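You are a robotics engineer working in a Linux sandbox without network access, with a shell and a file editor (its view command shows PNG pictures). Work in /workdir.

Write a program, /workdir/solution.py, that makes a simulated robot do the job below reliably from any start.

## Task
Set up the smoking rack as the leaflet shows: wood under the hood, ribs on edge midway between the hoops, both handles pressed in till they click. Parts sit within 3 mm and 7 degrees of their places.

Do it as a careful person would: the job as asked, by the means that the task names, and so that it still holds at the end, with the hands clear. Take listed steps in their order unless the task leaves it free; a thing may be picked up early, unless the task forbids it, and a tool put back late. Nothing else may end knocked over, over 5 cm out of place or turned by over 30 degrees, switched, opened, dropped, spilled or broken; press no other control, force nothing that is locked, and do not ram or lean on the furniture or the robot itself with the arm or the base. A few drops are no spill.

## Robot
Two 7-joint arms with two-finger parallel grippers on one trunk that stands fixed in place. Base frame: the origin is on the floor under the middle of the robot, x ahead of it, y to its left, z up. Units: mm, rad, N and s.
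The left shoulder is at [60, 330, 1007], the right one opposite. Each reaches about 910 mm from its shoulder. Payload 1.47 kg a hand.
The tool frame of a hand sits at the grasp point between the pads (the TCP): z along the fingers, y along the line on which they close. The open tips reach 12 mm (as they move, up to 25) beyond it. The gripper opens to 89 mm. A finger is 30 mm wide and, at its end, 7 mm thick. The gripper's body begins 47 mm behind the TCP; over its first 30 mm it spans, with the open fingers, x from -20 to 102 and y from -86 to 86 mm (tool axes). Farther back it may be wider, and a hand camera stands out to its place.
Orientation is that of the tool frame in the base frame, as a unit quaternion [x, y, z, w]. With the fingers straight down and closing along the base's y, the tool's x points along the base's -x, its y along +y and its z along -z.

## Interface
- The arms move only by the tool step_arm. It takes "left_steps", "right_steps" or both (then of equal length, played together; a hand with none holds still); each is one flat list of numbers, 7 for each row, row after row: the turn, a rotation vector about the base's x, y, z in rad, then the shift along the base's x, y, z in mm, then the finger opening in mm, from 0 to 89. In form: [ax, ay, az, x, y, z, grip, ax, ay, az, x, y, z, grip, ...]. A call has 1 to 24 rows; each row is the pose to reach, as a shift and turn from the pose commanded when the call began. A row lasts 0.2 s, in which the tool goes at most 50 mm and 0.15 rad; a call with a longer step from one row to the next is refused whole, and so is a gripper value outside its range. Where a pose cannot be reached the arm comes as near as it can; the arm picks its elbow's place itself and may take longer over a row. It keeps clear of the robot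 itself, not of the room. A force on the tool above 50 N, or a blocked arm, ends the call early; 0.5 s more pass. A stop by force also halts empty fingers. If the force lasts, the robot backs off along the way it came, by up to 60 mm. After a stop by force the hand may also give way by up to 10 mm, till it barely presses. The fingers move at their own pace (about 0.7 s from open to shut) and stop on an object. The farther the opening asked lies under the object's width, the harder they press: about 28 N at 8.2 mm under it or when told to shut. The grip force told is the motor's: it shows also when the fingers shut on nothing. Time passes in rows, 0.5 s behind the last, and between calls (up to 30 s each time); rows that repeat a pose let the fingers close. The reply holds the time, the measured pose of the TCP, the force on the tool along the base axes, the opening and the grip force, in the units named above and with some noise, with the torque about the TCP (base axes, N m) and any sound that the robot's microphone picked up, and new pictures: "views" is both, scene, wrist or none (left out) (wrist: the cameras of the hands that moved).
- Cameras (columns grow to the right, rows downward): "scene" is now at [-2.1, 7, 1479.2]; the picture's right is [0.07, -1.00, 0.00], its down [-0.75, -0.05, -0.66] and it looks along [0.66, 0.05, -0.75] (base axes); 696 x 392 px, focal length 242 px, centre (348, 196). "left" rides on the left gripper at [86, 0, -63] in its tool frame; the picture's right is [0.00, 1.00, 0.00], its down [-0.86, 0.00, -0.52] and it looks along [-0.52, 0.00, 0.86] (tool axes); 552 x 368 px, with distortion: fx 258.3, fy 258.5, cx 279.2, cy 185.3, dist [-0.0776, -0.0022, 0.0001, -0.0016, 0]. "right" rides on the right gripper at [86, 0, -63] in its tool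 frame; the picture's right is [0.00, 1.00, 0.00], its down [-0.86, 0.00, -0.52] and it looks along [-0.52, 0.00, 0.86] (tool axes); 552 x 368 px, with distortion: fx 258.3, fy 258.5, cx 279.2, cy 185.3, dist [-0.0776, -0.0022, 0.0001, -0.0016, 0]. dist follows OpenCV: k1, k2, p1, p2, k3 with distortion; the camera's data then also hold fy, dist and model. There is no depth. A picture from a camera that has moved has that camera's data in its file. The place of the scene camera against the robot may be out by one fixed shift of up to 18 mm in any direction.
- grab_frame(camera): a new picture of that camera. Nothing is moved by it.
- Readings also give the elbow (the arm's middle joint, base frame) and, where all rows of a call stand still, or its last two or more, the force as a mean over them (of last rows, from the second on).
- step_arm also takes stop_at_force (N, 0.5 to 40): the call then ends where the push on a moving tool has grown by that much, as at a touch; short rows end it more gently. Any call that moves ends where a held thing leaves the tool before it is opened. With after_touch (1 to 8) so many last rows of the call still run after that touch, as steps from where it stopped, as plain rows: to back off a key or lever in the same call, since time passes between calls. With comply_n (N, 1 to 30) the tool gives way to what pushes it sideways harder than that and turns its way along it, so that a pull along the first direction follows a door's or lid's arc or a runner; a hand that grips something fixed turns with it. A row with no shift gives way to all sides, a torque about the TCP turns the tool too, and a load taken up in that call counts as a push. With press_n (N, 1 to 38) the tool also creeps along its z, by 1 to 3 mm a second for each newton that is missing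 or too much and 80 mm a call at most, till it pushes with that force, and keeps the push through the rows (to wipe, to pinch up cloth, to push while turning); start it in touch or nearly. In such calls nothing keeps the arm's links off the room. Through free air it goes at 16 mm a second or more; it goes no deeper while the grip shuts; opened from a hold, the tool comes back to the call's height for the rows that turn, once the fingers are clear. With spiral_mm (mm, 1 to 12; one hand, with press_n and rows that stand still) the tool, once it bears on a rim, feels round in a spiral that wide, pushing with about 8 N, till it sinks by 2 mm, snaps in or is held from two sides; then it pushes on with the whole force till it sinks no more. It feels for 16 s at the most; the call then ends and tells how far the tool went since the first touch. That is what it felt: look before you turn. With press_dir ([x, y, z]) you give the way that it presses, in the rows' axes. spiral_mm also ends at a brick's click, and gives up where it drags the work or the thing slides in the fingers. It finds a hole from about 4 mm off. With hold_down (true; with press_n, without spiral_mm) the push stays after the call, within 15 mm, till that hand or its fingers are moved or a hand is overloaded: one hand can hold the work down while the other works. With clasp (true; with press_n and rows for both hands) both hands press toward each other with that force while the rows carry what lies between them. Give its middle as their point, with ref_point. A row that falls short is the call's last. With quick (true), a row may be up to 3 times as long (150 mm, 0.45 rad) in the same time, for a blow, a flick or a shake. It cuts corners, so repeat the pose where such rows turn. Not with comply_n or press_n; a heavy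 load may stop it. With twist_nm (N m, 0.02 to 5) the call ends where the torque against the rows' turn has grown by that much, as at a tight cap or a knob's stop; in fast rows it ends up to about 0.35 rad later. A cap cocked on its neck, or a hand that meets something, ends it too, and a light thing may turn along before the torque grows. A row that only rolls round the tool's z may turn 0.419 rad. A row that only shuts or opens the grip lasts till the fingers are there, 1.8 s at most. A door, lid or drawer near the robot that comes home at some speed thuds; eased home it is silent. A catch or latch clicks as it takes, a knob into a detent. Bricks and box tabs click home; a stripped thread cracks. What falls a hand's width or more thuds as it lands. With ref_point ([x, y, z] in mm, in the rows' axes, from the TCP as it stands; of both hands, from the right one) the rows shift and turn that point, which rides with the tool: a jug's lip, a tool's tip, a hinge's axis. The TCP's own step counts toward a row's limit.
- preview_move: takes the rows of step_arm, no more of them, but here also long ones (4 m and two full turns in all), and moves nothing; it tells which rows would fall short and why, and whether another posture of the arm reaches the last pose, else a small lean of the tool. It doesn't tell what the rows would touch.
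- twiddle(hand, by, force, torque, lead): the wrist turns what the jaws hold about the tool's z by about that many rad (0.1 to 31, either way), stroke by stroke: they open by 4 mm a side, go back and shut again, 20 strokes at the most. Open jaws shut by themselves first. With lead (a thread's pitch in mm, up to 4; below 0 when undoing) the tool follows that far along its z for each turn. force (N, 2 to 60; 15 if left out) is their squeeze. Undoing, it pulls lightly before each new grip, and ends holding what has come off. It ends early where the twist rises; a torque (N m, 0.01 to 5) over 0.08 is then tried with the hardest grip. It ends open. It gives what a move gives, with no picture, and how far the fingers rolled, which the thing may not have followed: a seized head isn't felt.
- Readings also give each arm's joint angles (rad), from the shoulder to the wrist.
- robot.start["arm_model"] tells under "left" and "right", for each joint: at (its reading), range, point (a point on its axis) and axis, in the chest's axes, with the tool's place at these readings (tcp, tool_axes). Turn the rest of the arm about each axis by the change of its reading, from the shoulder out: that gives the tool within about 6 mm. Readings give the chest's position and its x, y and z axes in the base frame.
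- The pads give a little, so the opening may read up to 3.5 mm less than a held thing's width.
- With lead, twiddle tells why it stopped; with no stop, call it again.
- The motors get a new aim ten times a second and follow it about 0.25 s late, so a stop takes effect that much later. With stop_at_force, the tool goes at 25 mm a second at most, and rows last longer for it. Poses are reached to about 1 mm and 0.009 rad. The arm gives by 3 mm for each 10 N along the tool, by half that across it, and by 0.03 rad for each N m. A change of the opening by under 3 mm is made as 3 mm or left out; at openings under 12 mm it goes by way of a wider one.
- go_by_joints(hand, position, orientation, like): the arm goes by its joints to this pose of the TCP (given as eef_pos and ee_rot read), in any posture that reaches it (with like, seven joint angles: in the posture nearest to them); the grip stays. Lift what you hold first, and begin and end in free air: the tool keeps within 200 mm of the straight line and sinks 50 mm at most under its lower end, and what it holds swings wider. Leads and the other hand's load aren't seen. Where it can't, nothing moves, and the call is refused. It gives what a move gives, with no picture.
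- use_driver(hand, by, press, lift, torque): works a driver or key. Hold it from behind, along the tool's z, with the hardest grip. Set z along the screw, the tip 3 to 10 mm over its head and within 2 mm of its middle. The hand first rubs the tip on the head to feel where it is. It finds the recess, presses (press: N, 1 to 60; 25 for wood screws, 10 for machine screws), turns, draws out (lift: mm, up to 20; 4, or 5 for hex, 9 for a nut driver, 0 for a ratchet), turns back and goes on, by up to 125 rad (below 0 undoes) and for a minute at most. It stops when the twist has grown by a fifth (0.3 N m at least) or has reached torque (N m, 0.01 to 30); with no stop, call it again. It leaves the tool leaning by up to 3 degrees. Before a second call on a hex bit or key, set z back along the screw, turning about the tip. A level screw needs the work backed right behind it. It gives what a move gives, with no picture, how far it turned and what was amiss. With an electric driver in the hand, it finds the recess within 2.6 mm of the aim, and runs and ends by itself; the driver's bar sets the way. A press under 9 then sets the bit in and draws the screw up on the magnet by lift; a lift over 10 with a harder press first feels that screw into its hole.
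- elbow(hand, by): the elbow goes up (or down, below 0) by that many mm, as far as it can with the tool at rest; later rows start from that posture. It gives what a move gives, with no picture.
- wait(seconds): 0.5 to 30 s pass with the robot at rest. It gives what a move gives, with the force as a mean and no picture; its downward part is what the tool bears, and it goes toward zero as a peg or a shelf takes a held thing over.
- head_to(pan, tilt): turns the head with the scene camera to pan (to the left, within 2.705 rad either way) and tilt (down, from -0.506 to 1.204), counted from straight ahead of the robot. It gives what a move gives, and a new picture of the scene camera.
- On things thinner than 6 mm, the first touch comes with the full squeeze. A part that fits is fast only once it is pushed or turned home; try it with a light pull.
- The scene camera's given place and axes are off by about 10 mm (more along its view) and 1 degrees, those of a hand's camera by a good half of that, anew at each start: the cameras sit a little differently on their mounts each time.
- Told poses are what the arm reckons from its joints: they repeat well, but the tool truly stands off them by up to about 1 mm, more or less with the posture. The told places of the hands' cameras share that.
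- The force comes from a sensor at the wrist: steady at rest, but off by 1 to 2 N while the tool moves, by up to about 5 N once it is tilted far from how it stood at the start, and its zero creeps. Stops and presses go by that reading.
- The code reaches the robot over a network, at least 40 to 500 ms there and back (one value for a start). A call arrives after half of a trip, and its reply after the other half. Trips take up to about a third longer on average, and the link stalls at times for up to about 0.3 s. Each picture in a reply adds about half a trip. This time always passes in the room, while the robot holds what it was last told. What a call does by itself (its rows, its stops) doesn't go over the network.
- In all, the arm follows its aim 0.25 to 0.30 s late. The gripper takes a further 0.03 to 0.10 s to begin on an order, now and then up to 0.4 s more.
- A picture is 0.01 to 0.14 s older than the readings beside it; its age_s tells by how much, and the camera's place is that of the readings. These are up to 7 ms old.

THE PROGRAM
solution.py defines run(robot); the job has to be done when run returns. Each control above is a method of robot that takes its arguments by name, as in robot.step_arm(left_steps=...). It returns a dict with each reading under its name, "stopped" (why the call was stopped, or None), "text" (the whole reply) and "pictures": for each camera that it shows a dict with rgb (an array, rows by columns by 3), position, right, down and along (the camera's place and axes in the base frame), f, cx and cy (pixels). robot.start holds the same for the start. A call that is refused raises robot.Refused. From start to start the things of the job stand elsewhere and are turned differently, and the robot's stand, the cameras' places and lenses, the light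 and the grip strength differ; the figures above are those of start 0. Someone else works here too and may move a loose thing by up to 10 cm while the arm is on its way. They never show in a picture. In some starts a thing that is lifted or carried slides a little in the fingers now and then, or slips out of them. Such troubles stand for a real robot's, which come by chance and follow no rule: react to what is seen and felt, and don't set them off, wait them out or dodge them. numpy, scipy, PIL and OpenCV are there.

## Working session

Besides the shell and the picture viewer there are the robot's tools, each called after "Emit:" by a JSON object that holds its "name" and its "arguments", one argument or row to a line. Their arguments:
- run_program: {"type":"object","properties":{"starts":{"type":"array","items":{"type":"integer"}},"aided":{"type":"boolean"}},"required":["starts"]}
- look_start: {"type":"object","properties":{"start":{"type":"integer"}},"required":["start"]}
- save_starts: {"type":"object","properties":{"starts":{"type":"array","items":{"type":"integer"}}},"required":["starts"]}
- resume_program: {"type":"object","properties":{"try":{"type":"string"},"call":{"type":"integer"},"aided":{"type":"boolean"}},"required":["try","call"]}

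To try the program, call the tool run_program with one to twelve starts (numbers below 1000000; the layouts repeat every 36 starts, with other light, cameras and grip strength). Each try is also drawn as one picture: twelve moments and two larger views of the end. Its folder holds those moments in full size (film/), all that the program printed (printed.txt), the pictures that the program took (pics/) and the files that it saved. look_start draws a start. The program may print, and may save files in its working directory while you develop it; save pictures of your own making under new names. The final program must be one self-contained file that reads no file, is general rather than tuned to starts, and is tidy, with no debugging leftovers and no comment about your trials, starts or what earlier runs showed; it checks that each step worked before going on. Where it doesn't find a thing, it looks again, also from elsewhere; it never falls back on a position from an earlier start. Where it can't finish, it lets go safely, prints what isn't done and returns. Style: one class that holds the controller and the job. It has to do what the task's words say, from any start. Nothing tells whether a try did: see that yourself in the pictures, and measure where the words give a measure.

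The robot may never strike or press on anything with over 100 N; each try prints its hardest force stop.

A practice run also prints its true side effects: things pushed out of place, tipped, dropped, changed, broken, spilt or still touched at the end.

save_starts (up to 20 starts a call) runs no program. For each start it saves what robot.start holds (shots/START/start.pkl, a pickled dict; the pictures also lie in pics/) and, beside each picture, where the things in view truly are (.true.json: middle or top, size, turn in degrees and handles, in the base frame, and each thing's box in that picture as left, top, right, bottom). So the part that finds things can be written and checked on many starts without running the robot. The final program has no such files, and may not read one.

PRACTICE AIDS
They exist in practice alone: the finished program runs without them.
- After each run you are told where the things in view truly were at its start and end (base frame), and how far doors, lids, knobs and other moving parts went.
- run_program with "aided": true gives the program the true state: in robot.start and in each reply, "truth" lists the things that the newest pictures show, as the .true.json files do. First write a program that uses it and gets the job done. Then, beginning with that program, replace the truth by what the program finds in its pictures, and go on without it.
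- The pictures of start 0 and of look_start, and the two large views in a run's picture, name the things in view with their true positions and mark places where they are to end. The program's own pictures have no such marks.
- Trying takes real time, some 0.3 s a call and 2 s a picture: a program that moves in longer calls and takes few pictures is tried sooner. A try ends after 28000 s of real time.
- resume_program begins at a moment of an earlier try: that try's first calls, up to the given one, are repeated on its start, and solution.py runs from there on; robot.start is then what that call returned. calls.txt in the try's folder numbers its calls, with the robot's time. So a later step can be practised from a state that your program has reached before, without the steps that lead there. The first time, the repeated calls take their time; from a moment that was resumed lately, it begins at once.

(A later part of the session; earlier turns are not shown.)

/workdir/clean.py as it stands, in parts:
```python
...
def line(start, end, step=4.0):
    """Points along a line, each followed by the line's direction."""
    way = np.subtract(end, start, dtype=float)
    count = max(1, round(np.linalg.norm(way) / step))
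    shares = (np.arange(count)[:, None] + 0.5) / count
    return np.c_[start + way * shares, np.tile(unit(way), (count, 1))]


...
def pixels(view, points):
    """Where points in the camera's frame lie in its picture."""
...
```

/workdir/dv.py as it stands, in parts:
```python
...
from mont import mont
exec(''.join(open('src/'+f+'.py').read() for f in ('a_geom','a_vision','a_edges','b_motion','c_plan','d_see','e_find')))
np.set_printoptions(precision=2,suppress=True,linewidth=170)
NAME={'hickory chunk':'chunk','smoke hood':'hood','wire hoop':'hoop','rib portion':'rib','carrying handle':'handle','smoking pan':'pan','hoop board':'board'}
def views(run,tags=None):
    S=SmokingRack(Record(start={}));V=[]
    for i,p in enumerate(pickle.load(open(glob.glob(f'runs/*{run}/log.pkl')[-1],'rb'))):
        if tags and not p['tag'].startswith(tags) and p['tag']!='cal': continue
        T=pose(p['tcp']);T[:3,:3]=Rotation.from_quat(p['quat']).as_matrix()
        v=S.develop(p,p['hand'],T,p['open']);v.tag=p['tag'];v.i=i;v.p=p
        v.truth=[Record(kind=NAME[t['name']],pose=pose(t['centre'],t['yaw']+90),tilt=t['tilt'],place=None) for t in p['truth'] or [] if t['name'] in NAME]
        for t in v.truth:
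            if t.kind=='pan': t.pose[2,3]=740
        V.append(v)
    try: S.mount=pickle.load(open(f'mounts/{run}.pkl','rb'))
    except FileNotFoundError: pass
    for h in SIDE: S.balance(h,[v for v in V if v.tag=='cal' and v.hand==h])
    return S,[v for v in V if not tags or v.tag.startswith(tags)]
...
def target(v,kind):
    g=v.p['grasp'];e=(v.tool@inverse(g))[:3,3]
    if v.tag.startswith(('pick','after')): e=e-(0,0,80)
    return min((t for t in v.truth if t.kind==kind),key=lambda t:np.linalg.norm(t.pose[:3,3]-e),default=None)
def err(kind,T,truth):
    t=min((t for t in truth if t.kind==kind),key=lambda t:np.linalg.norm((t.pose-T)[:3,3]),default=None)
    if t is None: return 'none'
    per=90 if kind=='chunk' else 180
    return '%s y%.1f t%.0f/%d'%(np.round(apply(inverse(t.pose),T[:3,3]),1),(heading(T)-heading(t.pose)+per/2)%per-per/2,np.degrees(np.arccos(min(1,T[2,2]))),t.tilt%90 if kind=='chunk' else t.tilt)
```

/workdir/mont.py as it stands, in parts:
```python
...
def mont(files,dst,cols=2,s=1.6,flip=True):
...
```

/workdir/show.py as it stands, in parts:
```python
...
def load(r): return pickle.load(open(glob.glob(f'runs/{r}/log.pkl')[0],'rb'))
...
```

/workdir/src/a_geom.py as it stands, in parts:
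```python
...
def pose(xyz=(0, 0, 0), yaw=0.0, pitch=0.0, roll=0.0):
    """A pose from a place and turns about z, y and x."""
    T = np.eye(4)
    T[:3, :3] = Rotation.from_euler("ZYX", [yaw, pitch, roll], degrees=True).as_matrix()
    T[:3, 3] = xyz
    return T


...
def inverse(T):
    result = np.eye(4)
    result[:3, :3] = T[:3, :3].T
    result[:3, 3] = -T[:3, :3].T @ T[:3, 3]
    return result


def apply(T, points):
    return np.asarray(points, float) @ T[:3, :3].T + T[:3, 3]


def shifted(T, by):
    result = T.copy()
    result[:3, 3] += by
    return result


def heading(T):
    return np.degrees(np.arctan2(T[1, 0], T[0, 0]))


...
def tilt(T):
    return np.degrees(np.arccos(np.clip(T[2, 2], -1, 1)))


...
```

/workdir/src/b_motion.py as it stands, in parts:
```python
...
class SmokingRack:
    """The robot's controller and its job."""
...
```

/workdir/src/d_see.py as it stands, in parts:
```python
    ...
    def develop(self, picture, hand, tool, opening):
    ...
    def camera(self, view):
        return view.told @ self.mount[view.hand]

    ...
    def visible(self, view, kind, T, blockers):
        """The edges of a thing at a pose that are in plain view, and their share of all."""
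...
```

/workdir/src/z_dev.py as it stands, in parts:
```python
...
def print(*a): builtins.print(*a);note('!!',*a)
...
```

View /workdir/start0/pics/000_scene.png

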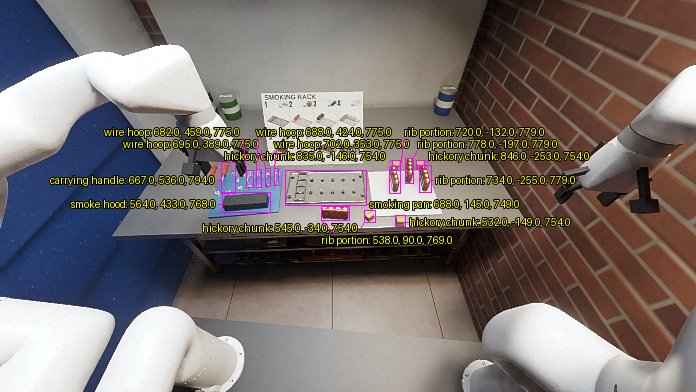

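```bash
cd /workdir; cat mont.py; cat t9.py; sed -n 1,113p src/x_aided.py; ls runs/018_start78; ls v | tail -20
```

```text
import sys,cv2,numpy as np
def mont(files,dst,cols=2,s=1.6,flip=True):
    ims=[]
    for f in files:
        im=cv2.imread(f) if isinstance(f,str) else f.copy()
        if flip: im=im[::-1,::-1].copy()
        im=cv2.resize(im,None,fx=s,fy=s,interpolation=cv2.INTER_CUBIC)
        if isinstance(f,str): cv2.putText(im,f.split('/')[-1][:-4],(5,18),0,.6,(0,255,255),2)
        ims.append(im)
    h=max(i.shape[0] for i in ims);w=max(i.shape[1] for i in ims)
    ims=[cv2.copyMakeBorder(i,0,h-i.shape[0],0,w-i.shape[1],0) for i in ims]
    while len(ims)%cols: ims.append(np.zeros_like(ims[0]))
    cv2.imwrite(dst,np.vstack([np.hstack(ims[i:i+cols]) for i in range(0,len(ims),cols)]))
if __name__=='__main__':
    a=sys.argv;mont(a[4:],a[1],int(a[2]),float(a[3]))
import sys,pickle,time
exec(open('src/a_geom.py').read())
exec('class P:\n'+open('src/c_plan.py').read())
NAME={'hickory chunk':'chunk','smoke hood':'hood','wire hoop':'hoop','rib portion':'rib','carrying handle':'handle'}
L=pickle.load(open('layouts.pkl','rb'))
p=P();p.parts=[];p.grasps={k:grasps(k) for k in KINDS}
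for t in L[0]:
    if t['name']=='smoking pan': p.pan=pose((*t['centre'][:2],740),t['yaw']+90)
    elif t['name'] in NAME: p.parts.append(Record(kind=NAME[t['name']],pose=pose(t['centre'],t['yaw']+90),place=None))
for q in p.parts:
    if q.kind in('rib','chunk'): print(q.kind,q.pose[:3,3],heading(q.pose))
for q in p.parts:
    if q.kind=='chunk' and q.pose[0,3]>800:
        print(q.pose[:3,3]);sol=p.solids(q)
        for turn in (0,90,180,270):
            T=q.pose@pose(yaw=turn)
            if abs(heading(T))>115: continue
            print(' yaw',round(heading(T)))
            for lean in (8,18,23,28,33,38,43,48):
                o=''
                for depth in (15,12,9):
                    pr=np.radians(lean);sag=12*np.sin(pr)+3*(1-np.cos(pr))
                    tool=T@pose((lean/5,0,14.5))@tool_pose((0,0,-depth+sag),lean=lean)@pose((0,0,-finger_length(29)))
                    o+='  d%d far %.0f room %.1f/%.1f'%(depth,max(stretch('right',tool),stretch('right',shifted(tool,40*UP))),p.room(tool,UP,43,sol),p.room(tool,UP,37,sol))
                print('   ',lean,o)
print('=====')
q=[q for q in p.parts if q.kind=='chunk' and q.pose[0,3]>840][0];sol=p.solids(q)
for skew in (-12,0,12):
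  for off in (0,5):
    T=q.pose@pose(yaw=90+skew)
    for lean in (18,21,24,28):
        o=''
        for depth in (12,9):
            pr=np.radians(lean);sag=12*np.sin(pr)+3*(1-np.cos(pr))
            tool=T@pose((lean/5+off,0,14.5))@tool_pose((0,0,-depth+sag),lean=lean)@pose((0,0,-finger_length(29)))
            o+='  d%d far %.0f room %.1f/%.1f'%(depth,max(stretch('right',tool),stretch('right',shifted(tool,40*UP))),p.room(tool,UP,43,sol),p.room(tool,UP,37,sol))
        print(skew,off,lean,o)
    NAME={'hickory chunk':'chunk','smoke hood':'hood','wire hoop':'hoop','rib portion':'rib','carrying handle':'handle','smoking pan':'pan'}
    def truth(s,cam=None):
        if cam: 
            r=s.robot.grab_frame(camera=cam);s.state['truth']=r['truth']
            p=dict(r['pictures'][cam]);p.update(hand=cam,tag=s.tag,truth=r['truth'],tcp=s.state[cam+'_eef_pos'],quat=s.state[cam+'_ee_rot'],open=s.opening(cam));p['grasp']=getattr(s,'gt',None);s.log.append(p)
        return [Record(kind=s.NAME[t['name']],pose=pose(t['centre'],t['yaw']+90),tilt=t['tilt'],t=t) for t in s.state['truth'] if t['name'] in s.NAME]
    def nearest(s,kind,p,cam=None):
        T=s.truth(cam)
        for t in T:
            if t.kind=='pan': s.pan=pose((*t.pose[:2,3],740),heading(t.pose))
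        T=[t for t in T if t.kind==kind]
        t=min(T,key=lambda t:np.linalg.norm(t.pose[:3,3]-p)) if T else None
        if kind=='handle' and len(T)<2 and (t is None or np.linalg.norm(t.pose[:3,3]-p)>35): return Record(pose=pose(p,heading(t.pose) if t else 0),tilt=-1)
        return t
    def run(s):
        import pickle
        s.log=[];global print;f=open('notes.txt','w');import builtins;print=lambda *a:builtins.print(*a,file=f,flush=True)
        try: s.job()
        except Setback as e: print('SETBACK',e,s.state['stopped'],s.state['text'])
        pickle.dump(s.log,open('log.pkl','wb'))
    def inhand(s,m,tag,cam=None):
        exp=s.tool(m.hand)@inverse(m.grasp.tool)
        t=s.nearest(m.part.kind,exp[:3,3],cam)
        if t is None: print('   LOST',tag,s.opening(m.hand),s.sounds);return None
        d=apply(inverse(exp),t.pose[:3,3])
        if np.abs(d).max()>1.9 or (t.tilt%90 and m.part.kind!='chunk' and t.tilt>2) or s.sounds or s.state['stopped']:
            print('   EVENT',m.part.kind,tag,'t',s.state['t'],'d',d.round(1),'tilt',t.tilt,'z',t.pose[2,3],'open',s.opening(m.hand),s.sounds,s.state['stopped']);s.sounds=[]
        return d
    def job(s):
        for h in SIDE:
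            g=tool_pose((540,430*SIDE[h],980),lean=20);s.call('go_by_joints',hand=h,position=g[:3,3].tolist(),orientation=Rotation.from_matrix(g[:3,:3]).as_quat().tolist(),like=s.posture(h,g).tolist())
        s.tag='survey'
        for h in SIDE:
            for x,y in ((560,470),(700,470),(700,220),(560,220),(640,20)):
                s.swing(h,tool_pose((x,y*SIDE[h],960),lean=31))
                for t in s.truth(h):
                    if t.kind=='pan': s.pan=pose((*t.pose[:2,3],740),heading(t.pose))
                    elif not any(np.linalg.norm((q.pose-t.pose)[:3,3])<10 for q in s.parts): t.place=None;s.parts.append(t)
            s.tag='cal'
            c=s.pan[:3,3]+(0,60*SIDE[h],15);az=np.degrees(np.arctan2(c[1]-330*SIDE[h],c[0]-60))
            for yaw,lean,d in ((0,31,210),(55,25,190),(0,50,190),(-55,25,190),(0,8,170),(0,31,150)):
                T=tool_pose((0,0,0),az*.6+yaw,lean);eye=apply(T,(86,0,-63));look=T[:3,:3]@(-.34,0,.94)
                T[:3,3]=c-d*look-eye
                while stretch(h,T)>630: T[:3,3]-=10*np.array([np.cos(np.radians(az)),np.sin(np.radians(az)),0])
                s.swing(h,T);s.truth(h)
            s.tag='survey';s.rest(h)
        H=[q for q in s.parts if q.kind=='handle']
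        if len(H)==1: s.parts.append(Record(kind='handle',pose=shifted(H[0].pose,44*H[0].pose[:3,1]*np.sign(H[0].pose[1,1])),place=None))
        print([sum(q.kind==k for q in s.parts) for k in KINDS])
        for kind,K in KINDS.items():
          for _ in range(12):
            m=s.next_move(kind)
            if m is None: break
            s.gt=m.grasp.tool;h=m.hand;w=K.size[1];part=m.part
            s.rest(OTHER[h])
            at=m.source@m.grasp.tool;away=m.source[:3,:3]@m.grasp.away
            s.grip[h]=89;back=at[:3,0]*(1,1,0)
            s.tag='pick '+kind;s.travel(h,shifted(at,100*UP-60*back+35*at[:3,1]*(1,1,0)));s.truth(h);s.move(h,shifted(at,65*UP-25*back),hold=1)
            t=s.nearest(kind,part.pose[:3,3],h)
            if np.linalg.norm((t.pose-part.pose)[:3,3])>2.5:
                print('   MOVED',kind,part.pose[:3,3].round(),t.pose[:3,3]);part.pose=t.pose;continue
            s.grip[h]=m.opening;s.move(h,shifted(at,40*away));s.settle(h,shifted(at,40*away))
            t=s.nearest(kind,part.pose[:3,3])
            if np.linalg.norm((t.pose-part.pose)[:3,3])>2.5:
                print('   MOVED late',kind,part.pose[:3,3].round(),t.pose[:3,3]);part.pose=t.pose;continue
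            if s.move(h,at,step=8,hold=1,stop_at_force=6): 
                t=s.nearest(kind,part.pose[:3,3]);print('   descent stopped',kind,(t.pose-part.pose)[:3,3]);s.shift(h,50*UP);part.pose=t.pose;continue
            s.tag='at '+kind;s.truth(h)
            s.set_grip(h,w-10);gf=s.state[h+'_gripper_force']
            s.tag='grip '+kind;s.inhand(m,'grip',h if kind=='hoop' else None)
            s.shift(h,25*UP,step=6);s.inhand(m,'up')
            part.pose=None
            goal=s.pan@m.goal@m.grasp.tool
            lift={'chunk':22,'hood':42,'hoop':24,'rib':60,'handle':24}[kind]
            s.tag='hover '+kind
            s.travel(h,shifted(goal,lift*UP),hang=m.grasp.tool[2,3]+K.size[2]/2+4)
            d=s.inhand(m,'hover',h)
            if d is None or np.abs(d).max()>25:
                s.tag='lost';s.grip[h]=89;s.move(h,shifted(s.tool(h),90*UP));s.truth(h);s.rest(h)
                print('   now',[(t.t['centre'],t.t['yaw'],t.tilt) for t in s.truth() if t.kind==kind]);continue
            if kind in('hoop','handle') and (np.abs(d).max()>1.9 or np.random.rand()<.3):
                o=OTHER[h];s.tag='side '+kind;T=tool_pose((0,0,0),-65*SIDE[o],62);eye=apply(T,(86,0,-63));look=T[:3,:3]@(-.34,0,.94)
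                T[:3,3]=(s.pan@m.goal)[:3,3]+15*UP-230*look-eye
                if stretch(o,T)<630 and not s.swing(o,shifted(T,(0,60*SIDE[o],60))): s.move(o,T,hold=1);s.truth(o);s.log[-1]['holder']=s.tool(h);s.move(o,shifted(T,(0,60*SIDE[o],60)))
                s.rest(o)
            goal=s.pan@m.goal@pose(-d*(np.abs(d)>1.2))@m.grasp.tool
            s.settle(h,shifted(goal,lift*UP));zero=s.force(h)
            end={'rib':5,'hoop':6}.get(kind,0)
            st=s.shift(h,(end-lift)*UP,step=4,stop_at_force=4 if kind!='hoop' else 7)
            line='%s %s lean %d roll %d grip %.0f  dz %.1f %s'%(kind,h,m.grasp.lean,m.grasp.roll,gf,s.tool(h)[2,3]-goal[2,3],'stop' if st else '')
            if kind=='hoop':
                s.rows(h,[(0,)*6]*12,press_n=16,press_dir=[0,0,-1],comply_n=2)
                line+=' pressed dz %.1f F %s'%(s.tool(h)[2,3]-goal[2,3],(s.force(h)-zero).round(1))
            s.unload(h,zero)
            s.set_grip(h,max(14,w+6));s.shift(h,40*(s.pan@m.goal)[:3,:3]@m.grasp.away)
            part.pose=s.pan@m.goal;part.place=m.place
            if kind=='handle' and m.place:
                s.set_grip(h,0)
                g=next(g for g in s.grasps[kind] if g.lean==m.grasp.lean and g.roll==m.grasp.roll and g.offset==0)
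                top=part.pose@pose((0,0,44))@pose(roll=g.roll)@tool_pose(lean=g.lean)@pose((12,0,-finger_length(0)))
                s.settle(h,shifted(top,8*UP));zero=s.force(h)
                for f in (10,16,22,28,33,38):
                    s.rows(h,[(0,)*6]*10,press_n=f,press_dir=[0,0,-1],comply_n=2)
                    line+='\n      f %d d %s F %s %s %s'%(f,(s.tool(h)-top)[:3,3].round(1),(s.force(h)-zero).round(1),s.sounds,s.state['stopped'] or '')
                    if s.sounds: s.sounds=[];break
                s.unload(h,zero);s.shift(h,30*UP)
            s.tag='after '+kind;s.grip[h]=89;s.move(h,shifted(goal,90*UP-30*back),hold=1)
            t=s.nearest(kind,part.pose[:3,3],h)
            print(line,'->',apply(inverse(s.pan@s.seat(kind,m.goal[:2,3])),t.pose[:3,3]).round(1),t.tilt,s.sounds or '');s.sounds=[]
        for h in SIDE: s.rest(h)

def run(robot):
    SmokingRack(robot).run()
calls.txt
film
film.png
log.pkl
notes.txt
pics
printed.txt
solution.py
a.png
b.png
c.png
c0.png
c1.png
l0.png
l1.png
```

```bash
cd /workdir; cat > dw.py <<'E'
"""Offline access to dev runs (018 on)."""
import pickle,glob,time,sys
from mont import mont
exec(''.join(open('src/'+f+'.py').read() for f in ('a_geom','a_vision','a_edges','b_motion','c_plan','d_see','e_find','f_track','g_job')))
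np.set_printoptions(precision=1,suppress=True,linewidth=170)
NAME={'hickory chunk':'chunk','smoke hood':'hood','wire hoop':'hoop','rib portion':'rib','carrying handle':'handle','smoking pan':'pan','hoop board':'board'}
class Run:
    def __init__(s,run):
        s.dir=sorted(glob.glob(f'runs/{run}'))[-1];s.log=pickle.load(open(s.dir+'/log.pkl','rb'));s.S=SmokingRack(Record(start={}));s.by={p['n']:p for p in s.log};s.cache={}
    def view(s,n):
        if n in s.cache: return s.cache[n]
        p=dict(s.by[n]);p['rgb']=cv2.imread(s.dir+'/pics/%03d_%s.png'%(n,p['hand']))[...,::-1]
        v=s.S.develop(p,p['hand'],p['tool'],p['open']);v.p=p;v.n=n;v.tag=p['tag']
        v.truth=[Record(kind=NAME[t['name']],pose=pose(t['centre'],t['yaw']+90),tilt=t['tilt']) for t in p['truth'] or [] if t['name'] in NAME]
        for t in v.truth:
            if t.kind=='pan': t.pose[2,3]=740
        if len(s.cache)>30: s.cache.clear()
        s.cache[n]=v;return v
    def at(s,n):
        p=s.by[n];S=s.S;S.mount=dict(p['mount']);S.grey=p['grey'];S.pan=p['pan'];S.board=p['board']
        for q,(k,T,pl) in zip(S.parts,p['parts']): q.pose=T;q.place=pl
        return S
    def tagged(s,*t): return [p['n'] for p in s.log if any(x in p['tag'] for x in t)]
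def draw(S,v,items,s=2,box=None,blockers=(),text=None):
    im=cv2.resize(np.ascontiguousarray(v.p['rgb'][...,::-1]),None,fx=s,fy=s,interpolation=cv2.INTER_CUBIC);U=[]
    for kind,T in items:
        if kind is None: continue
        rows,_=S.visible(v,kind,T,list(blockers));uv=pixels(v,apply(inverse(S.camera(v))@T,rows[:,:3]));U.append(uv)
        for q,c in zip((uv+.5)*s-.5,rows[:,6]): cv2.circle(im,(int(q[0]*16),int(q[1]*16)),12,(0,255,0) if c else (255,0,255),-1,cv2.LINE_AA,4)
    if isinstance(box,int):
        c=pixels(v,apply(inverse(S.camera(v)),items[0][1][:3,3]));x,y=np.clip(c-box/2,0,[552-box,368-box]).astype(int);box=(x,y,x+box,y+box)
    if box is not None: im=im[int(box[1]*s):int(box[3]*s),int(box[0]*s):int(box[2]*s)].copy()
    im=im[::-1,::-1].copy()
    if text: cv2.putText(im,text,(3,13),0,.45,(0,255,255),1)
    return im
def near(kind,T,truth): return min((t for t in truth if t.kind==kind),key=lambda t:np.linalg.norm((t.pose-T)[:3,3]),default=None)
def err(kind,T,truth):
    t=near(kind,T,truth)
    if t is None or np.linalg.norm((t.pose-T)[:3,3])>40: return 'none'
    per=90 if kind=='chunk' else 180
    return '%s y%.1f t%.0f/%d'%(np.round(apply(inverse(t.pose),T[:3,3]),1),(heading(T)-heading(t.pose)+per/2)%per-per/2,tilt(T),t.tilt%90 if kind=='chunk' else t.tilt)
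E
cat > t10.py <<'E'
from dv import *
for run in ('start36','start38','start41','start42','start48','start66'):
    S,V=views(run,('side',))
    for v in V:
        k=v.tag.split()[1];h=v.p['holder'];t=target(Record(tool=h,p=v.p,tag='x',truth=v.truth),k)
        T=h@inverse(v.p['grasp'])
        print(run,v.i,v.tag,v.hand,'lean %.0f'%tilt(h@pose(roll=180)),err(k,T,v.truth),apply(inverse(T),v.told[:3,3]))
E
python3 t10.py; ls mounts; cat runs/018_start78/notes.txt | sed -n 1,400p | grep -n -i "hoop" | head -80
```

```text
start36 66 side hoop right lean 18 [-0.6  0.2  0.6] y0.0 t0/1 [ -79.99 -133.21  159.63]
start38 70 side hoop right lean 28 [ 1.2 -0.3 -0.1] y-0.3 t0/0 [ -33.58 -151.69  160.68]
start38 102 side handle right lean 49 [ 1.1  0.3 -0.5] y0.1 t0/0 [ -35.08 -151.79  160.53]
start41 52 side hoop left lean 48 [ 0.5 -0.8  0.3] y-0.1 t0/1 [-53.45 145.94 161.34]
start41 71 side hoop right lean 18 [0.9 1.  0.2] y-0.3 t0/0 [ -76.27 -135.    160.97]
start48 70 side hoop right lean 38 [-0.  -0.1 -0.8] y-0.0 t0/1 [ -47.45 -146.02  161.57]
start48 102 side handle right lean 18 [ 1.4  0.2 -0.3] y-0.2 t0/1 [ -45.96 -151.39  160.49]
start48 108 side handle left lean 28 [-1.1  0.6  0.8] y-0.0 t0/1 [-82.38 130.27 162.67]
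start48 114 side handle right lean 18 [ -0.  290.4  23.3] y-0.1 t0/0 [ -47.07 -148.18  160.53]
start66 58 side hoop left lean 49 [ 0.4 -0.8 -0.4] y-0.3 t0/0 [-57.26 144.61 162.54]
start66 71 side hoop right lean 48 [-0.5  0.4  0.1] y-0.2 t0/1 [ -71.46 -136.59  161.06]
start66 78 side hoop right lean 40 [ 0.6 -0.1  1. ] y-0.2 t0/0 [ -71.3  -138.    160.87]
start66 109 side handle left lean 38 [ 0.3  0.2 -1.2] y-0.2 t0/0 [-58.82 143.72 161.05]
start36.pkl
start38.pkl
start41.pkl
start42.pkl
start48.pkl
start66.pkl
2: claim[4] hoop 1s ['[-0.2  2.6 -2.2] y1 t8/0', '[-0.2  1.   0.4] y0 t0/0', '[-0.4  0.9  0.4] y0 t0/0', '[-0.9 -0.2  0.6] y0 t0/0', None]
58: claim[224] hoop 1s ['[-0.7 -0.   0.7] y0 t0/0']
60:  locate[235] bring hoop 0.45 2.0 1.00 [-1.1  0.4  0.6] y0 t0/0  
61: PICK[239] hoop left lean 38 roll 0 cost 1.7 [696.9 218.4 775.6] -> (0, 62.0)
62:  still[245] hoop 0.56 [ 0.2 -0.5  0.  -0.1  0.  -0.4] 
63:  still[249] hoop 0.51 [ 0.  -0.5  0.  -0.2  0.   0. ] 
64:  inhand[255] hoop [ 0.   0.2 -0.   1.9 -0.   0.7] err [-0.2  1.3  2.6] y0 t2/3 nominal [-0.2  1.1  2.6] y-0 t0/3
73:  locate[279] check hoop 0.53 2.0 1.00 [0.6 0.3 7.2] y-0 t5/3 [-0.9 -0.8  6.6] 
74:!! hoop: it isn't in its place; looking again
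75:   [287] SURPRISE bring.inspect.look hoop [705. -81. 770.] tilt 3 by 7 target hoop
77:  locate[287] bring hoop 0.54 2.0 1.00 [ 0.5 -0.1  6.8] y0 t4/3  
78: PICK[289] hoop right lean 18 roll 0 cost 2.3 [705.5 -81.1 776.8] -> (0, 62.0)
79:  still[293] hoop 0.55 [ 0.1  2.  -0.   0.1  0.   0.3] 
80:  still[297] hoop 0.51 [-0.   1.7 -0.   0.1 -0.  -1.4] 
81:  inhand[303] hoop [-0.  -0.  -0.  -0.9 -0.  -0.3] err [ 3.  -0.4 10.3] y-2 t1/8 nominal [ 3.  -0.4 10.3] y-2 t0/8
85:!! hoop: it slipped out; looking again
86:   [320] SURPRISE bring.search.look pan [683. -22. 740.] tilt 0 by 18 target hoop
87:   [320] SURPRISE bring.search.look chunk [ 707. -123.  759.] tilt 90 by 17 target hoop
88:   [320] SURPRISE bring.search.look chunk [ 744. -121.  759.] tilt 0 by 18 target hoop
89:   [320] SURPRISE bring.search.look chunk [ 633. -126.  759.] tilt 0 by 20 target hoop
90:   [320] SURPRISE bring.search.look chunk [ 670. -125.  759.] tilt 0 by 17 target hoop
91:   [320] SURPRISE bring.search.look hood [ 688. -125.  763.] tilt 0 by 19 target hoop
92: claim[320] hoop 0s [None]
93: claim[325] hoop 1s ['[17.2  1.1  0.1] y1 t3/2']
94:   [336] SURPRISE bring.inspect.look hoop [686. -83. 777.] tilt 2 by 17 target hoop
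96:  locate[336] bring hoop 0.68 2.0 1.00 [ 0.3  0.1 -2.3] y0 t2/2  
97: PICK[338] hoop right lean 18 roll 0 cost 2.4 [686.3 -82.9 774.7] -> (0, 62.0)
98:  inhand[351] hoop [ 0.   0.1 -0.  -0.1 -0.  -0.3] err [-0.2  0.1 -2.2] y-1 t0/1 nominal [-0.2  0.  -2.2] y-1 t0/1
104:  locate[362] check hoop 0.43 2.0 1.00 [ 0.3  0.3 -0.3] y-1 t0/0 [-0.1 -0.4 -0. ] 
106:  locate[368] bring hoop 0.47 2.0 1.00 [-1.   0.3  0.7] y0 t0/0  
107: PICK[372] hoop left lean 18 roll 0 cost 0.4 [697.  182.3 775.7] -> (0, 18.0)
108:  still[380] hoop 0.63 [-0.   0.   0.  -0.   0.  -0.3] 
109:  still[382] hoop 0.70 [ 0.2  0.1 -0.1  0.4 -0.  -0.5] 
110:  inhand[388] hoop [-0.  -0.3 -0.  -0.3 -0.   0.4] err [-0.   0.4  0.3] y-0 t0/1 nominal [-0.   0.6  0.3] y-1 t0/1
116:  locate[399] check hoop 0.53 2.0 1.00 [-0.3  0.5  0.7] y-0 t0/0  
117:  locate[399] check hoop 0.65 2.0 1.00 [-0.3 -0.1  0.7] y-0 t0/1 [ 0.1  0.4 -0. ] 
119:  locate[405] bring hoop 0.46 2.0 1.00 [-0.5  0.4  0.2] y0 t0/0  
120: PICK[409] hoop left lean 18 roll 0 cost 0.0 [696.5 290.4 775.2] -> (0, -26.0)
121:  still[418] hoop 0.60 [ 0.   0.3 -0.   0.1  0.  -0.5] 
122:  still[420] hoop 0.78 [ 0.1 -0.1 -0.1  0.1 -0.  -0. ] 
123:  inhand[426] hoop [ 0.   0.3  0.  -0.3 -0.   0.3] err [-1.4  0.4  0.1] y1 t0/0 nominal [-1.4  0.1  0.1] y0 t0/0
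129:  locate[437] check hoop 0.66 2.0 1.00 [-0.2  0.3  0.5] y1 t0/0 [-0.   0.1 -0.1] 
130:  locate[437] check hoop 0.51 2.0 1.00 [-0.4  0.7  0.6] y-0 t0/0  
131:  locate[437] check hoop 0.51 2.0 1.00 [-0.3  0.1  0.6] y-0 t0/1  
133:  locate[443] bring hoop 0.52 2.0 1.00 [-0.2  0.5  0.3] y0 t0/0  
134: PICK[447] hoop left lean 18 roll 0 cost 0.0 [696.8 254.5 775.3] -> (0, -70.0)
135:  still[454] hoop 0.57 [ 0.   0.  -0.   0.  -0.  -0.2] 
136:  still[456] hoop 0.69 [ 0.  -0.5 -0.   0.  -0.  -0.1] 
137:  inhand[462] hoop [-0.   0.1  0.  -0.1  0.  -0.2] err [-5.9 -0.2 11.8] y-0 t0/1 nominal [-5.9 -0.3 11.8] y-0 t0/1
147:   [493] SURPRISE check.inspect.look hoop [693.  35. 748.] tilt 90 by 29 target hoop
149:  locate[493] check hoop 0.16 2.0 1.00 [ 12.8 -13.6  22.6] y1 t0/90 [ 0. -0. -0.] BAD
150:  locate[493] check hoop 0.47 2.0 1.00 [-0.   0.2  0.6] y1 t0/0  
151:  locate[493] check hoop 0.64 2.0 1.00 [-0.5  0.9  0.6] y-0 t0/0  
152:  locate[493] check hoop 0.44 2.0 1.00 [-0.4  0.1  0.7] y-0 t0/1  
153:!! hoop: it isn't in its place; looking again
154: claim[499] hoop 0s [None]
155: claim[503] hoop 1s ['[ 11.4 -13.8  21.9] y2 t9/90']
157:  locate[513] bring hoop 0.18 2.0 1.00 [ 12.9 -13.8  22.4] y1 t0/90  BAD
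158: claim[513] hoop 0s [None]
159:!! hoop: it has been moved; looking again
160: claim[519] hoop 0s [None]
161: claim[523] hoop 1s [None]
162: claim[534] hoop 0s ['[ -1.6 -35.2  13. ] y0 t1/0']
164:  locate[546] bring hoop 0.11 2.0 1.00 [ -0.7 -35.6   0.2] y0 t0/0  BAD
165: claim[546] hoop 0s [None]
166:!! hoop: it has been moved; looking again
167: claim[555] hoop 0s ['- far']
169:  locate[560] bring hoop 0.15 2.0 1.00 - far  BAD
170: claim[560] hoop 0s [None]
171:!! hoop: it has been moved; looking again
172: claim[568] hoop 0s ['- far']
174:  locate[573] bring hoop 0.34 2.0 1.00 - far  BAD
175: claim[573] hoop 0s [None]
176:!! hoop: it has been moved; looking again
177: claim[581] hoop 0s ['- far']
179:  locate[586] bring hoop 0.34 2.0 1.00 - far  BAD
180: claim[586] hoop 0s [None]
181:!! hoop: it has been moved; looking again
182: claim[594] hoop 0s ['- far']
184:  locate[599] bring hoop 0.38 2.0 1.00 - far  
```

```bash
cd /workdir; cat > t10.py <<'E'
from dv import *
ims=[]
for run in ('start36','start38','start41','start42','start48','start66'):
    S,V=views(run,('side',))
    for v in V:
        k=v.tag.split()[1];h=v.p['holder'];T=h@inverse(v.p['grasp'])
        ims.append(draw(S,v,[(k,T)][:0] or [(k,shifted(T,(0,0,0)))],3,150)[::-1,::-1] if 0 else cv2.resize(np.ascontiguousarray(v.p['rgb'][...,::-1])[(lambda c:(slice(int(c[1])-50,int(c[1])+65),slice(int(c[0])-85,int(c[0])+85)))(pixels(v,apply(inverse(S.camera(v)),T[:3,3])))],None,fx=2.6,fy=2.6,interpolation=cv2.INTER_CUBIC))
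mont(ims[:8]+ims[9:],'v/a.png',3,1)
E
python3 t10.py
```

```text
(no output)
```

View /workdir/v/a.png

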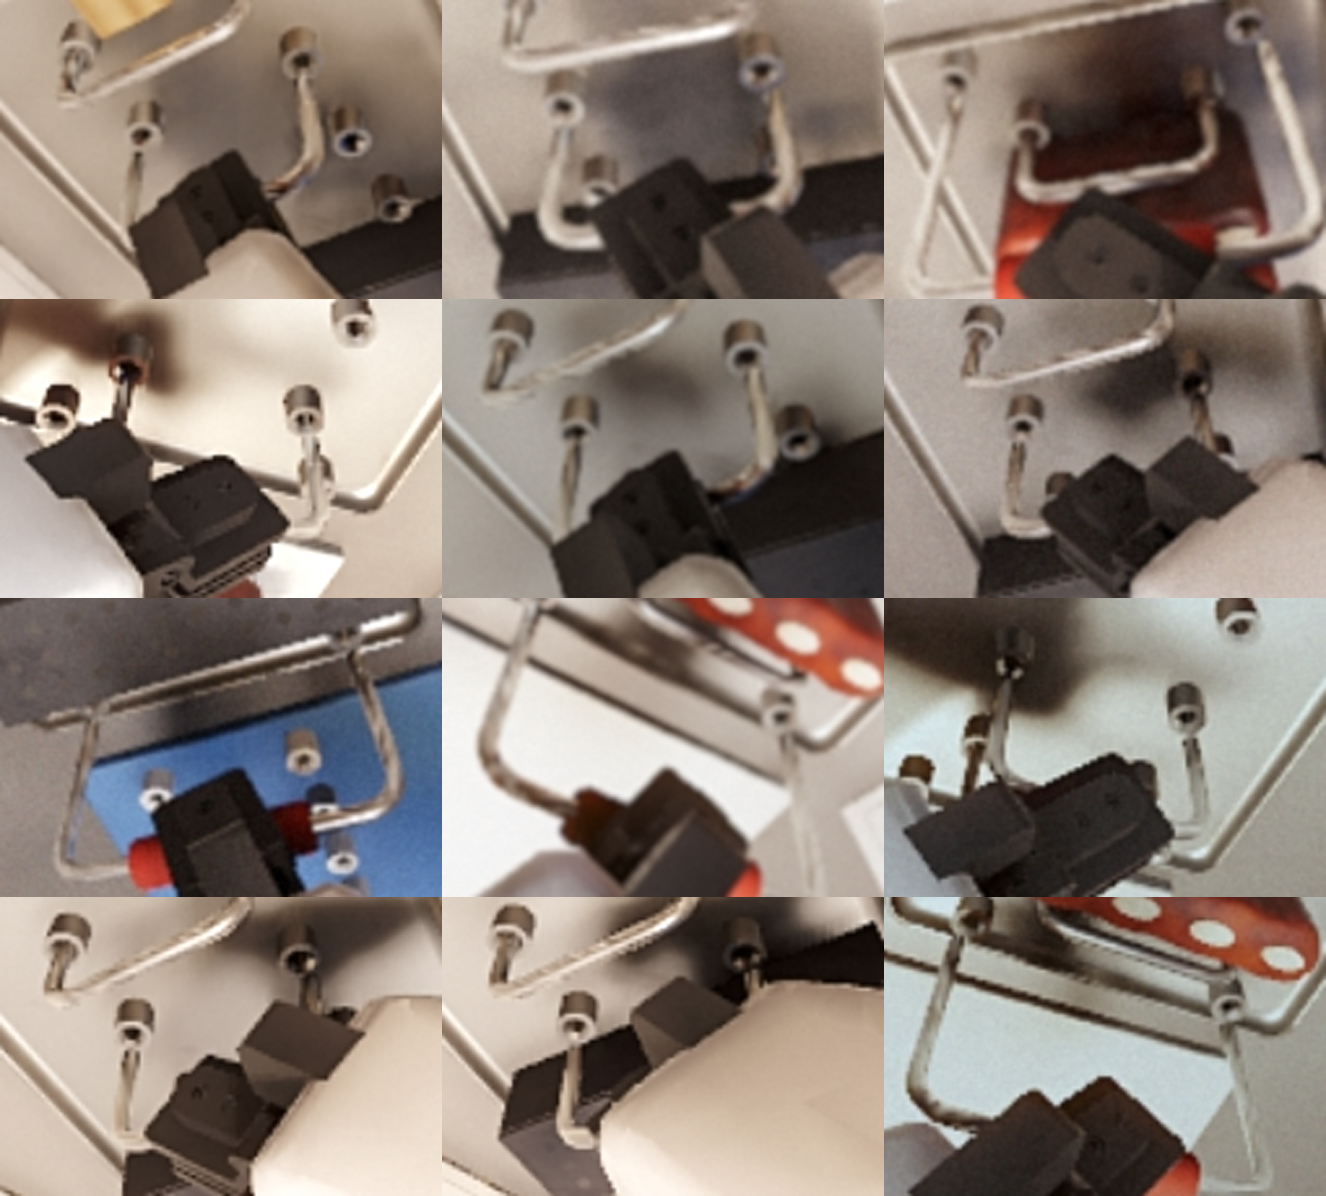

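```bash
cd /workdir; ls shots | tr '\n' ' '; cat > t11.py <<'E'
import pickle,cv2,numpy as np,glob
from mont import mont
ims=[]
for st in (0,1,2,3,4,5):
    s=pickle.load(open(f'shots/{st}/start.pkl','rb'));p=s['pictures']['scene'];im=cv2.resize(np.ascontiguousarray(p['rgb'][...,::-1]),None,fx=1,fy=1)
    R=np.array([p['right'],p['down'],p['along']])
    def px(P):
        c=R@(np.array(P)-p['position']);return (int(p['cx']+p['f']*c[0]/c[2]),int(p['cy']+p['f']*c[1]/c[2]))
    for y in (-1000,-800,-600,600,800,1000):
        cv2.line(im,px((200,y,0)),px((1200,y,0)),(0,255,0),1)
    for y in (-600,600):
        cv2.line(im,px((480,y,740)),px((1200,y,740)),(0,0,255),1)
    ims.append(im)
mont(ims,'v/a.png',2,1,False)
E
python3 t11.py
```

```text
0 1 10 11 12 13 14 15 16 17 18 19 2 20 21 22 23 24 25 26 27 28 29 3 30 31 32 33 34 35 36 37 4 42 5 6 7 72 8 9 
```

View /workdir/v/a.png

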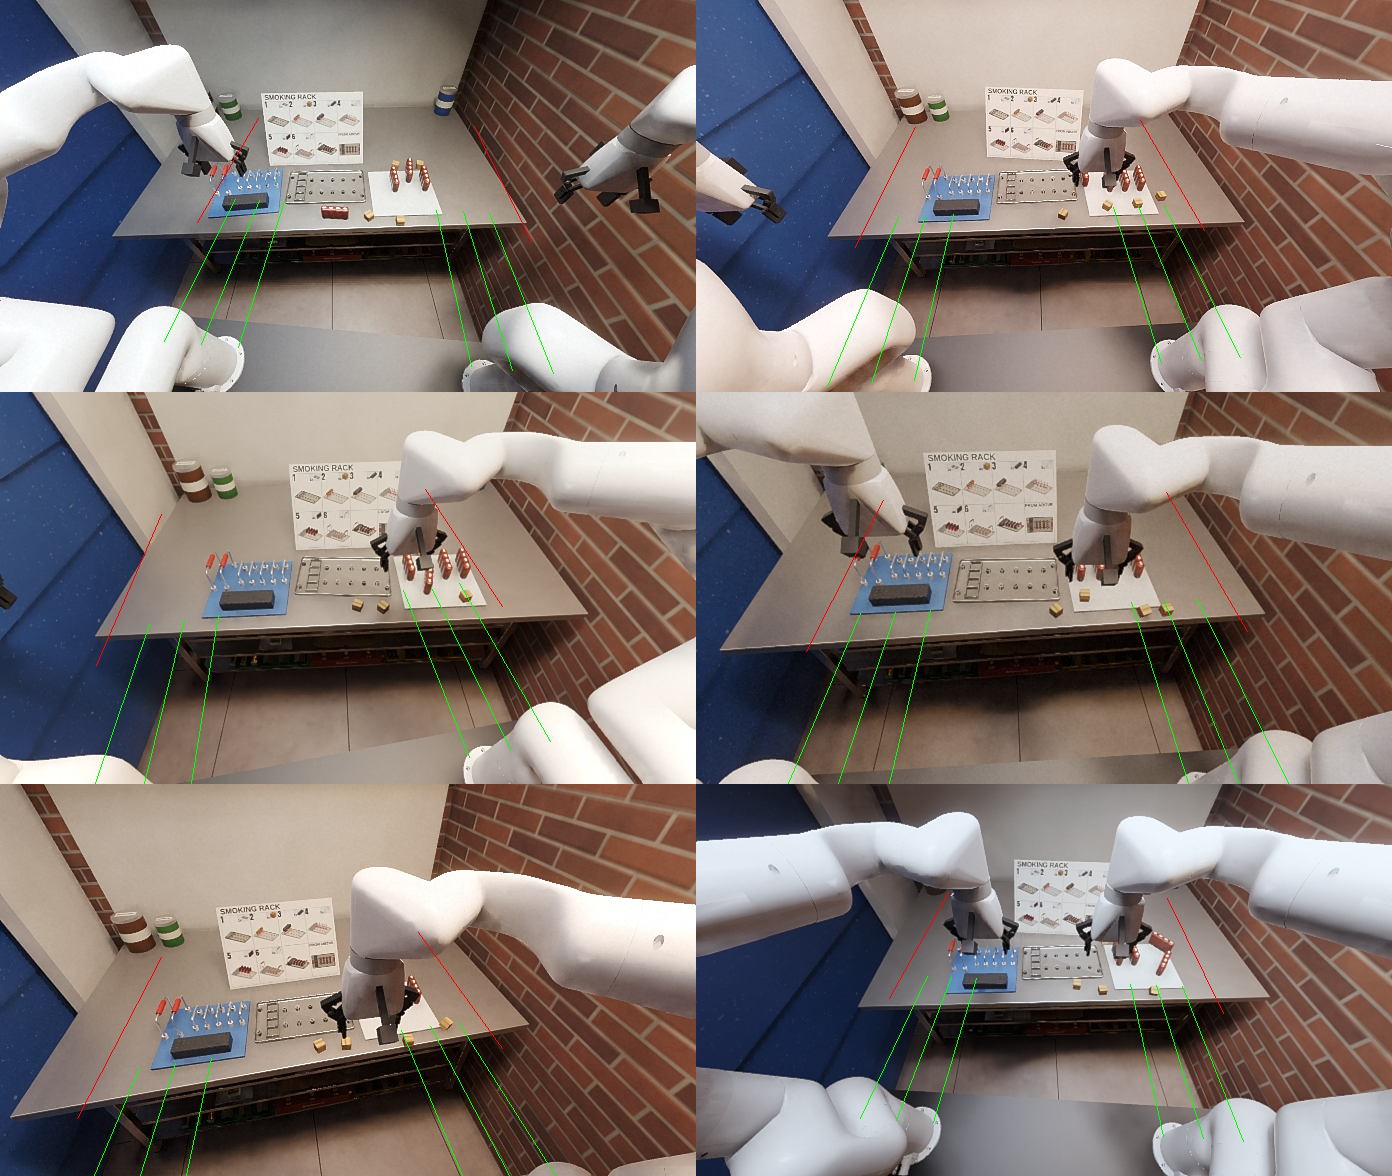

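```bash
cd /workdir; for d in runs/018_* runs/014_*; do echo $d; awk '/PICK/{k=$2; if(k=="hoop"||k=="handle"){printf "\n%s %s %s L%s R%s:", $1,$2,$3,$5,$7}} (k=="hoop"||k=="handle")&&/feel/{printf " f%s",$2} (k=="hoop"||k=="handle")&&/ press\[/{gsub(/\[ +/,"[");printf " p%s%s,%s,%s",$2,$3,$4,$5}' $d/notes.txt; echo; done
```

```text
runs/018_start72

PICK[378] hoop left L18 R0: f6.5 p16[1.4,-2.1,-0.3] p1[0.2,0.,-0.3]
PICK[417] hoop left L18 R0: f8.5 p16[0.3,-1.,-0.2] p1[-0.8,0.,-0.5]
PICK[456] hoop left L18 R0: f8.5 p16[0.,-2.1,-1. p1[-1.2,-0.3,-0.6]
PICK[498] hoop left L18 R0: f7.1 p16[0.1,-1.5,-1.3] p1[-0.6,-1.,-0.9]
PICK[541] hoop left L18 R12: f6.4 p16[0.4,-0.9,-0.7] p1[-0.8,0.1,-0.2]
PICK[693] handle left L18 R0: f1.0 p10[4.4,0.2,25. p16[3.1,1.1,23.9] p1[0.8,3.2,24.7]
PICK[745] handle left L18 R0: f2.2 p10[14.2,1.,23.1] p16[14.1,0.5,22.6] p22[15.4,1.,22. p28[14.8,1.8,20.2] p1[9.2,0.8,20.4]
runs/018_start74

PICK[275] hoop right L48 R0: f10.3 p16[0.5,0.8,-0.7] p1[0.2,0.3,-0.5]
PICK[314] hoop left L48 R0: f10.2 p16[-0.3,-2.6,-0.6] p1[-0.1,-0.6,-0.8]
PICK[353] hoop left L38 R0: f10.2 p16[-0.4,-0.7,-1.1] p1[-0.3,0.4,-1.1]
PICK[394] hoop left L28 R0: f9.9 p16[-0.5,-1.5,-0.9] p1[-0.8,0.2,-0.9]
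PICK[430] hoop left L28 R12: f7.5 p16[-0.3,-0.5,-0.5] p1[-0.5,0.2,-0.6]
PICK[589] handle left L48 R-12: f9.8 p10[0.2,-2.2,0.5] p1[0.,-0.8,0.5] p10[18.6,-3.8,23.5] p16[19.5,-3.6,23.2] p22[18.6,-4.9,21.5] p1[14.9,-4.9,22.
PICK[643] handle left L18 R0: f2.0 p10[4.8,-2.9,25.3] p16[3.4,-1.,24.2] p1[1.7,-0.8,24.6]
runs/018_start78

PICK[239] hoop left L38 R0: f15.3 f15.0 f15.6 f8.9 p16[0.2,-2.3,-2. p1[-0.,-0.5,-2.2]
PICK[289] hoop right L18 R0: f20.2 f24.1
PICK[338] hoop right L18 R0: f7.7 p16[-0.,0.4,-2.8] p1[-0.7,-0.3,-2.9]
PICK[372] hoop left L18 R0: f9.9 p16[-0.,-2.8,-0.4] p1[-0.6,-1.,0.1]
PICK[409] hoop left L18 R0: f9.1 p16[-0.2,-2.1,-0.9] p1[-0.6,0.1,-0.9]
PICK[447] hoop left L18 R0: f24.5 f24.5 f23.0 f24.3 f24.5 f10.5 p16[1.1,-6.6,9. p1[1.,-2.5,9.6]
PICK[603] hoop left L18 R0:
PICK[627] hoop left L18 R0:
runs/018_start84

PICK[273] hoop right L38 R0: f5.6 p16[0.5,0.4,-1.1] p1[0.3,0.2,-0.9]
PICK[309] hoop right L48 R0: f8.1 p16[-0.4,0.8,-1. p1[-0.8,0.4,-0.9]
PICK[349] hoop left L48 R0: f10.8 p16[0.3,-0.7,-0.1] p1[0.3,0.7,-0.2]
PICK[390] hoop left L38 R0: f8.5 p16[0.1,-3.,-0.8] p1[0.4,-0.8,-0.8]
PICK[426] hoop left L38 R12: f7.7 p16[0.4,-0.8,0.1] p1[-0.2,0.7,0.1]
PICK[584] handle left L18 R0: f1.5
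PICK[618] handle right L28 R0: f0.5 p10[16.5,-0.7,22.6] p16[17.,-0.5,22.1] p22[17.7,0.5,21.2] p28[17.7,-1.1,19.8] p1[12.4,-1.2,20.
PICK[669] handle left L18 R0: f0.9 p10[4.7,-2.9,24.9] p16[3.8,-4.1,24.4] p22[3.1,-3.3,24. p1[-0.1,-0.5,24.
runs/014_start73

PICK[233] hoop left L48 R0: f3.0 p16[0.2,-2.5,-3.3] p1[-0.2,0.,-3.2]
PICK[273] hoop left L38 R0: f6.1 p16[0.3,-3.1,-3. p1[0.2,-0.9,-2.9]
PICK[315] hoop left L28 R0: f6.4 p16[-1.,-2.9,-3.7] p1[-1.3,-0.6,-3.8]
PICK[353] hoop left L18 R0: f7.2 p16[0.1,-2.3,-3.8] p1[-0.6,-0.2,-3.6]
PICK[392] hoop left L18 R12: f9.1 p16[-0.6,-1.5,-2.1] p1[-1.2,0.4,-2.
PICK[554] handle left L48 R0: f2.3 p10[22.,1.5,23.9] p16[22.4,1.9,23.5] p22[21.9,1.2,21.5] p1[19.1,0.7,22.
PICK[610] handle left L18 R0: f0.8 p10[13.8,-0.9,22.4] p16[12.9,0.5,21. p1[10.6,0.1,21.2]
```

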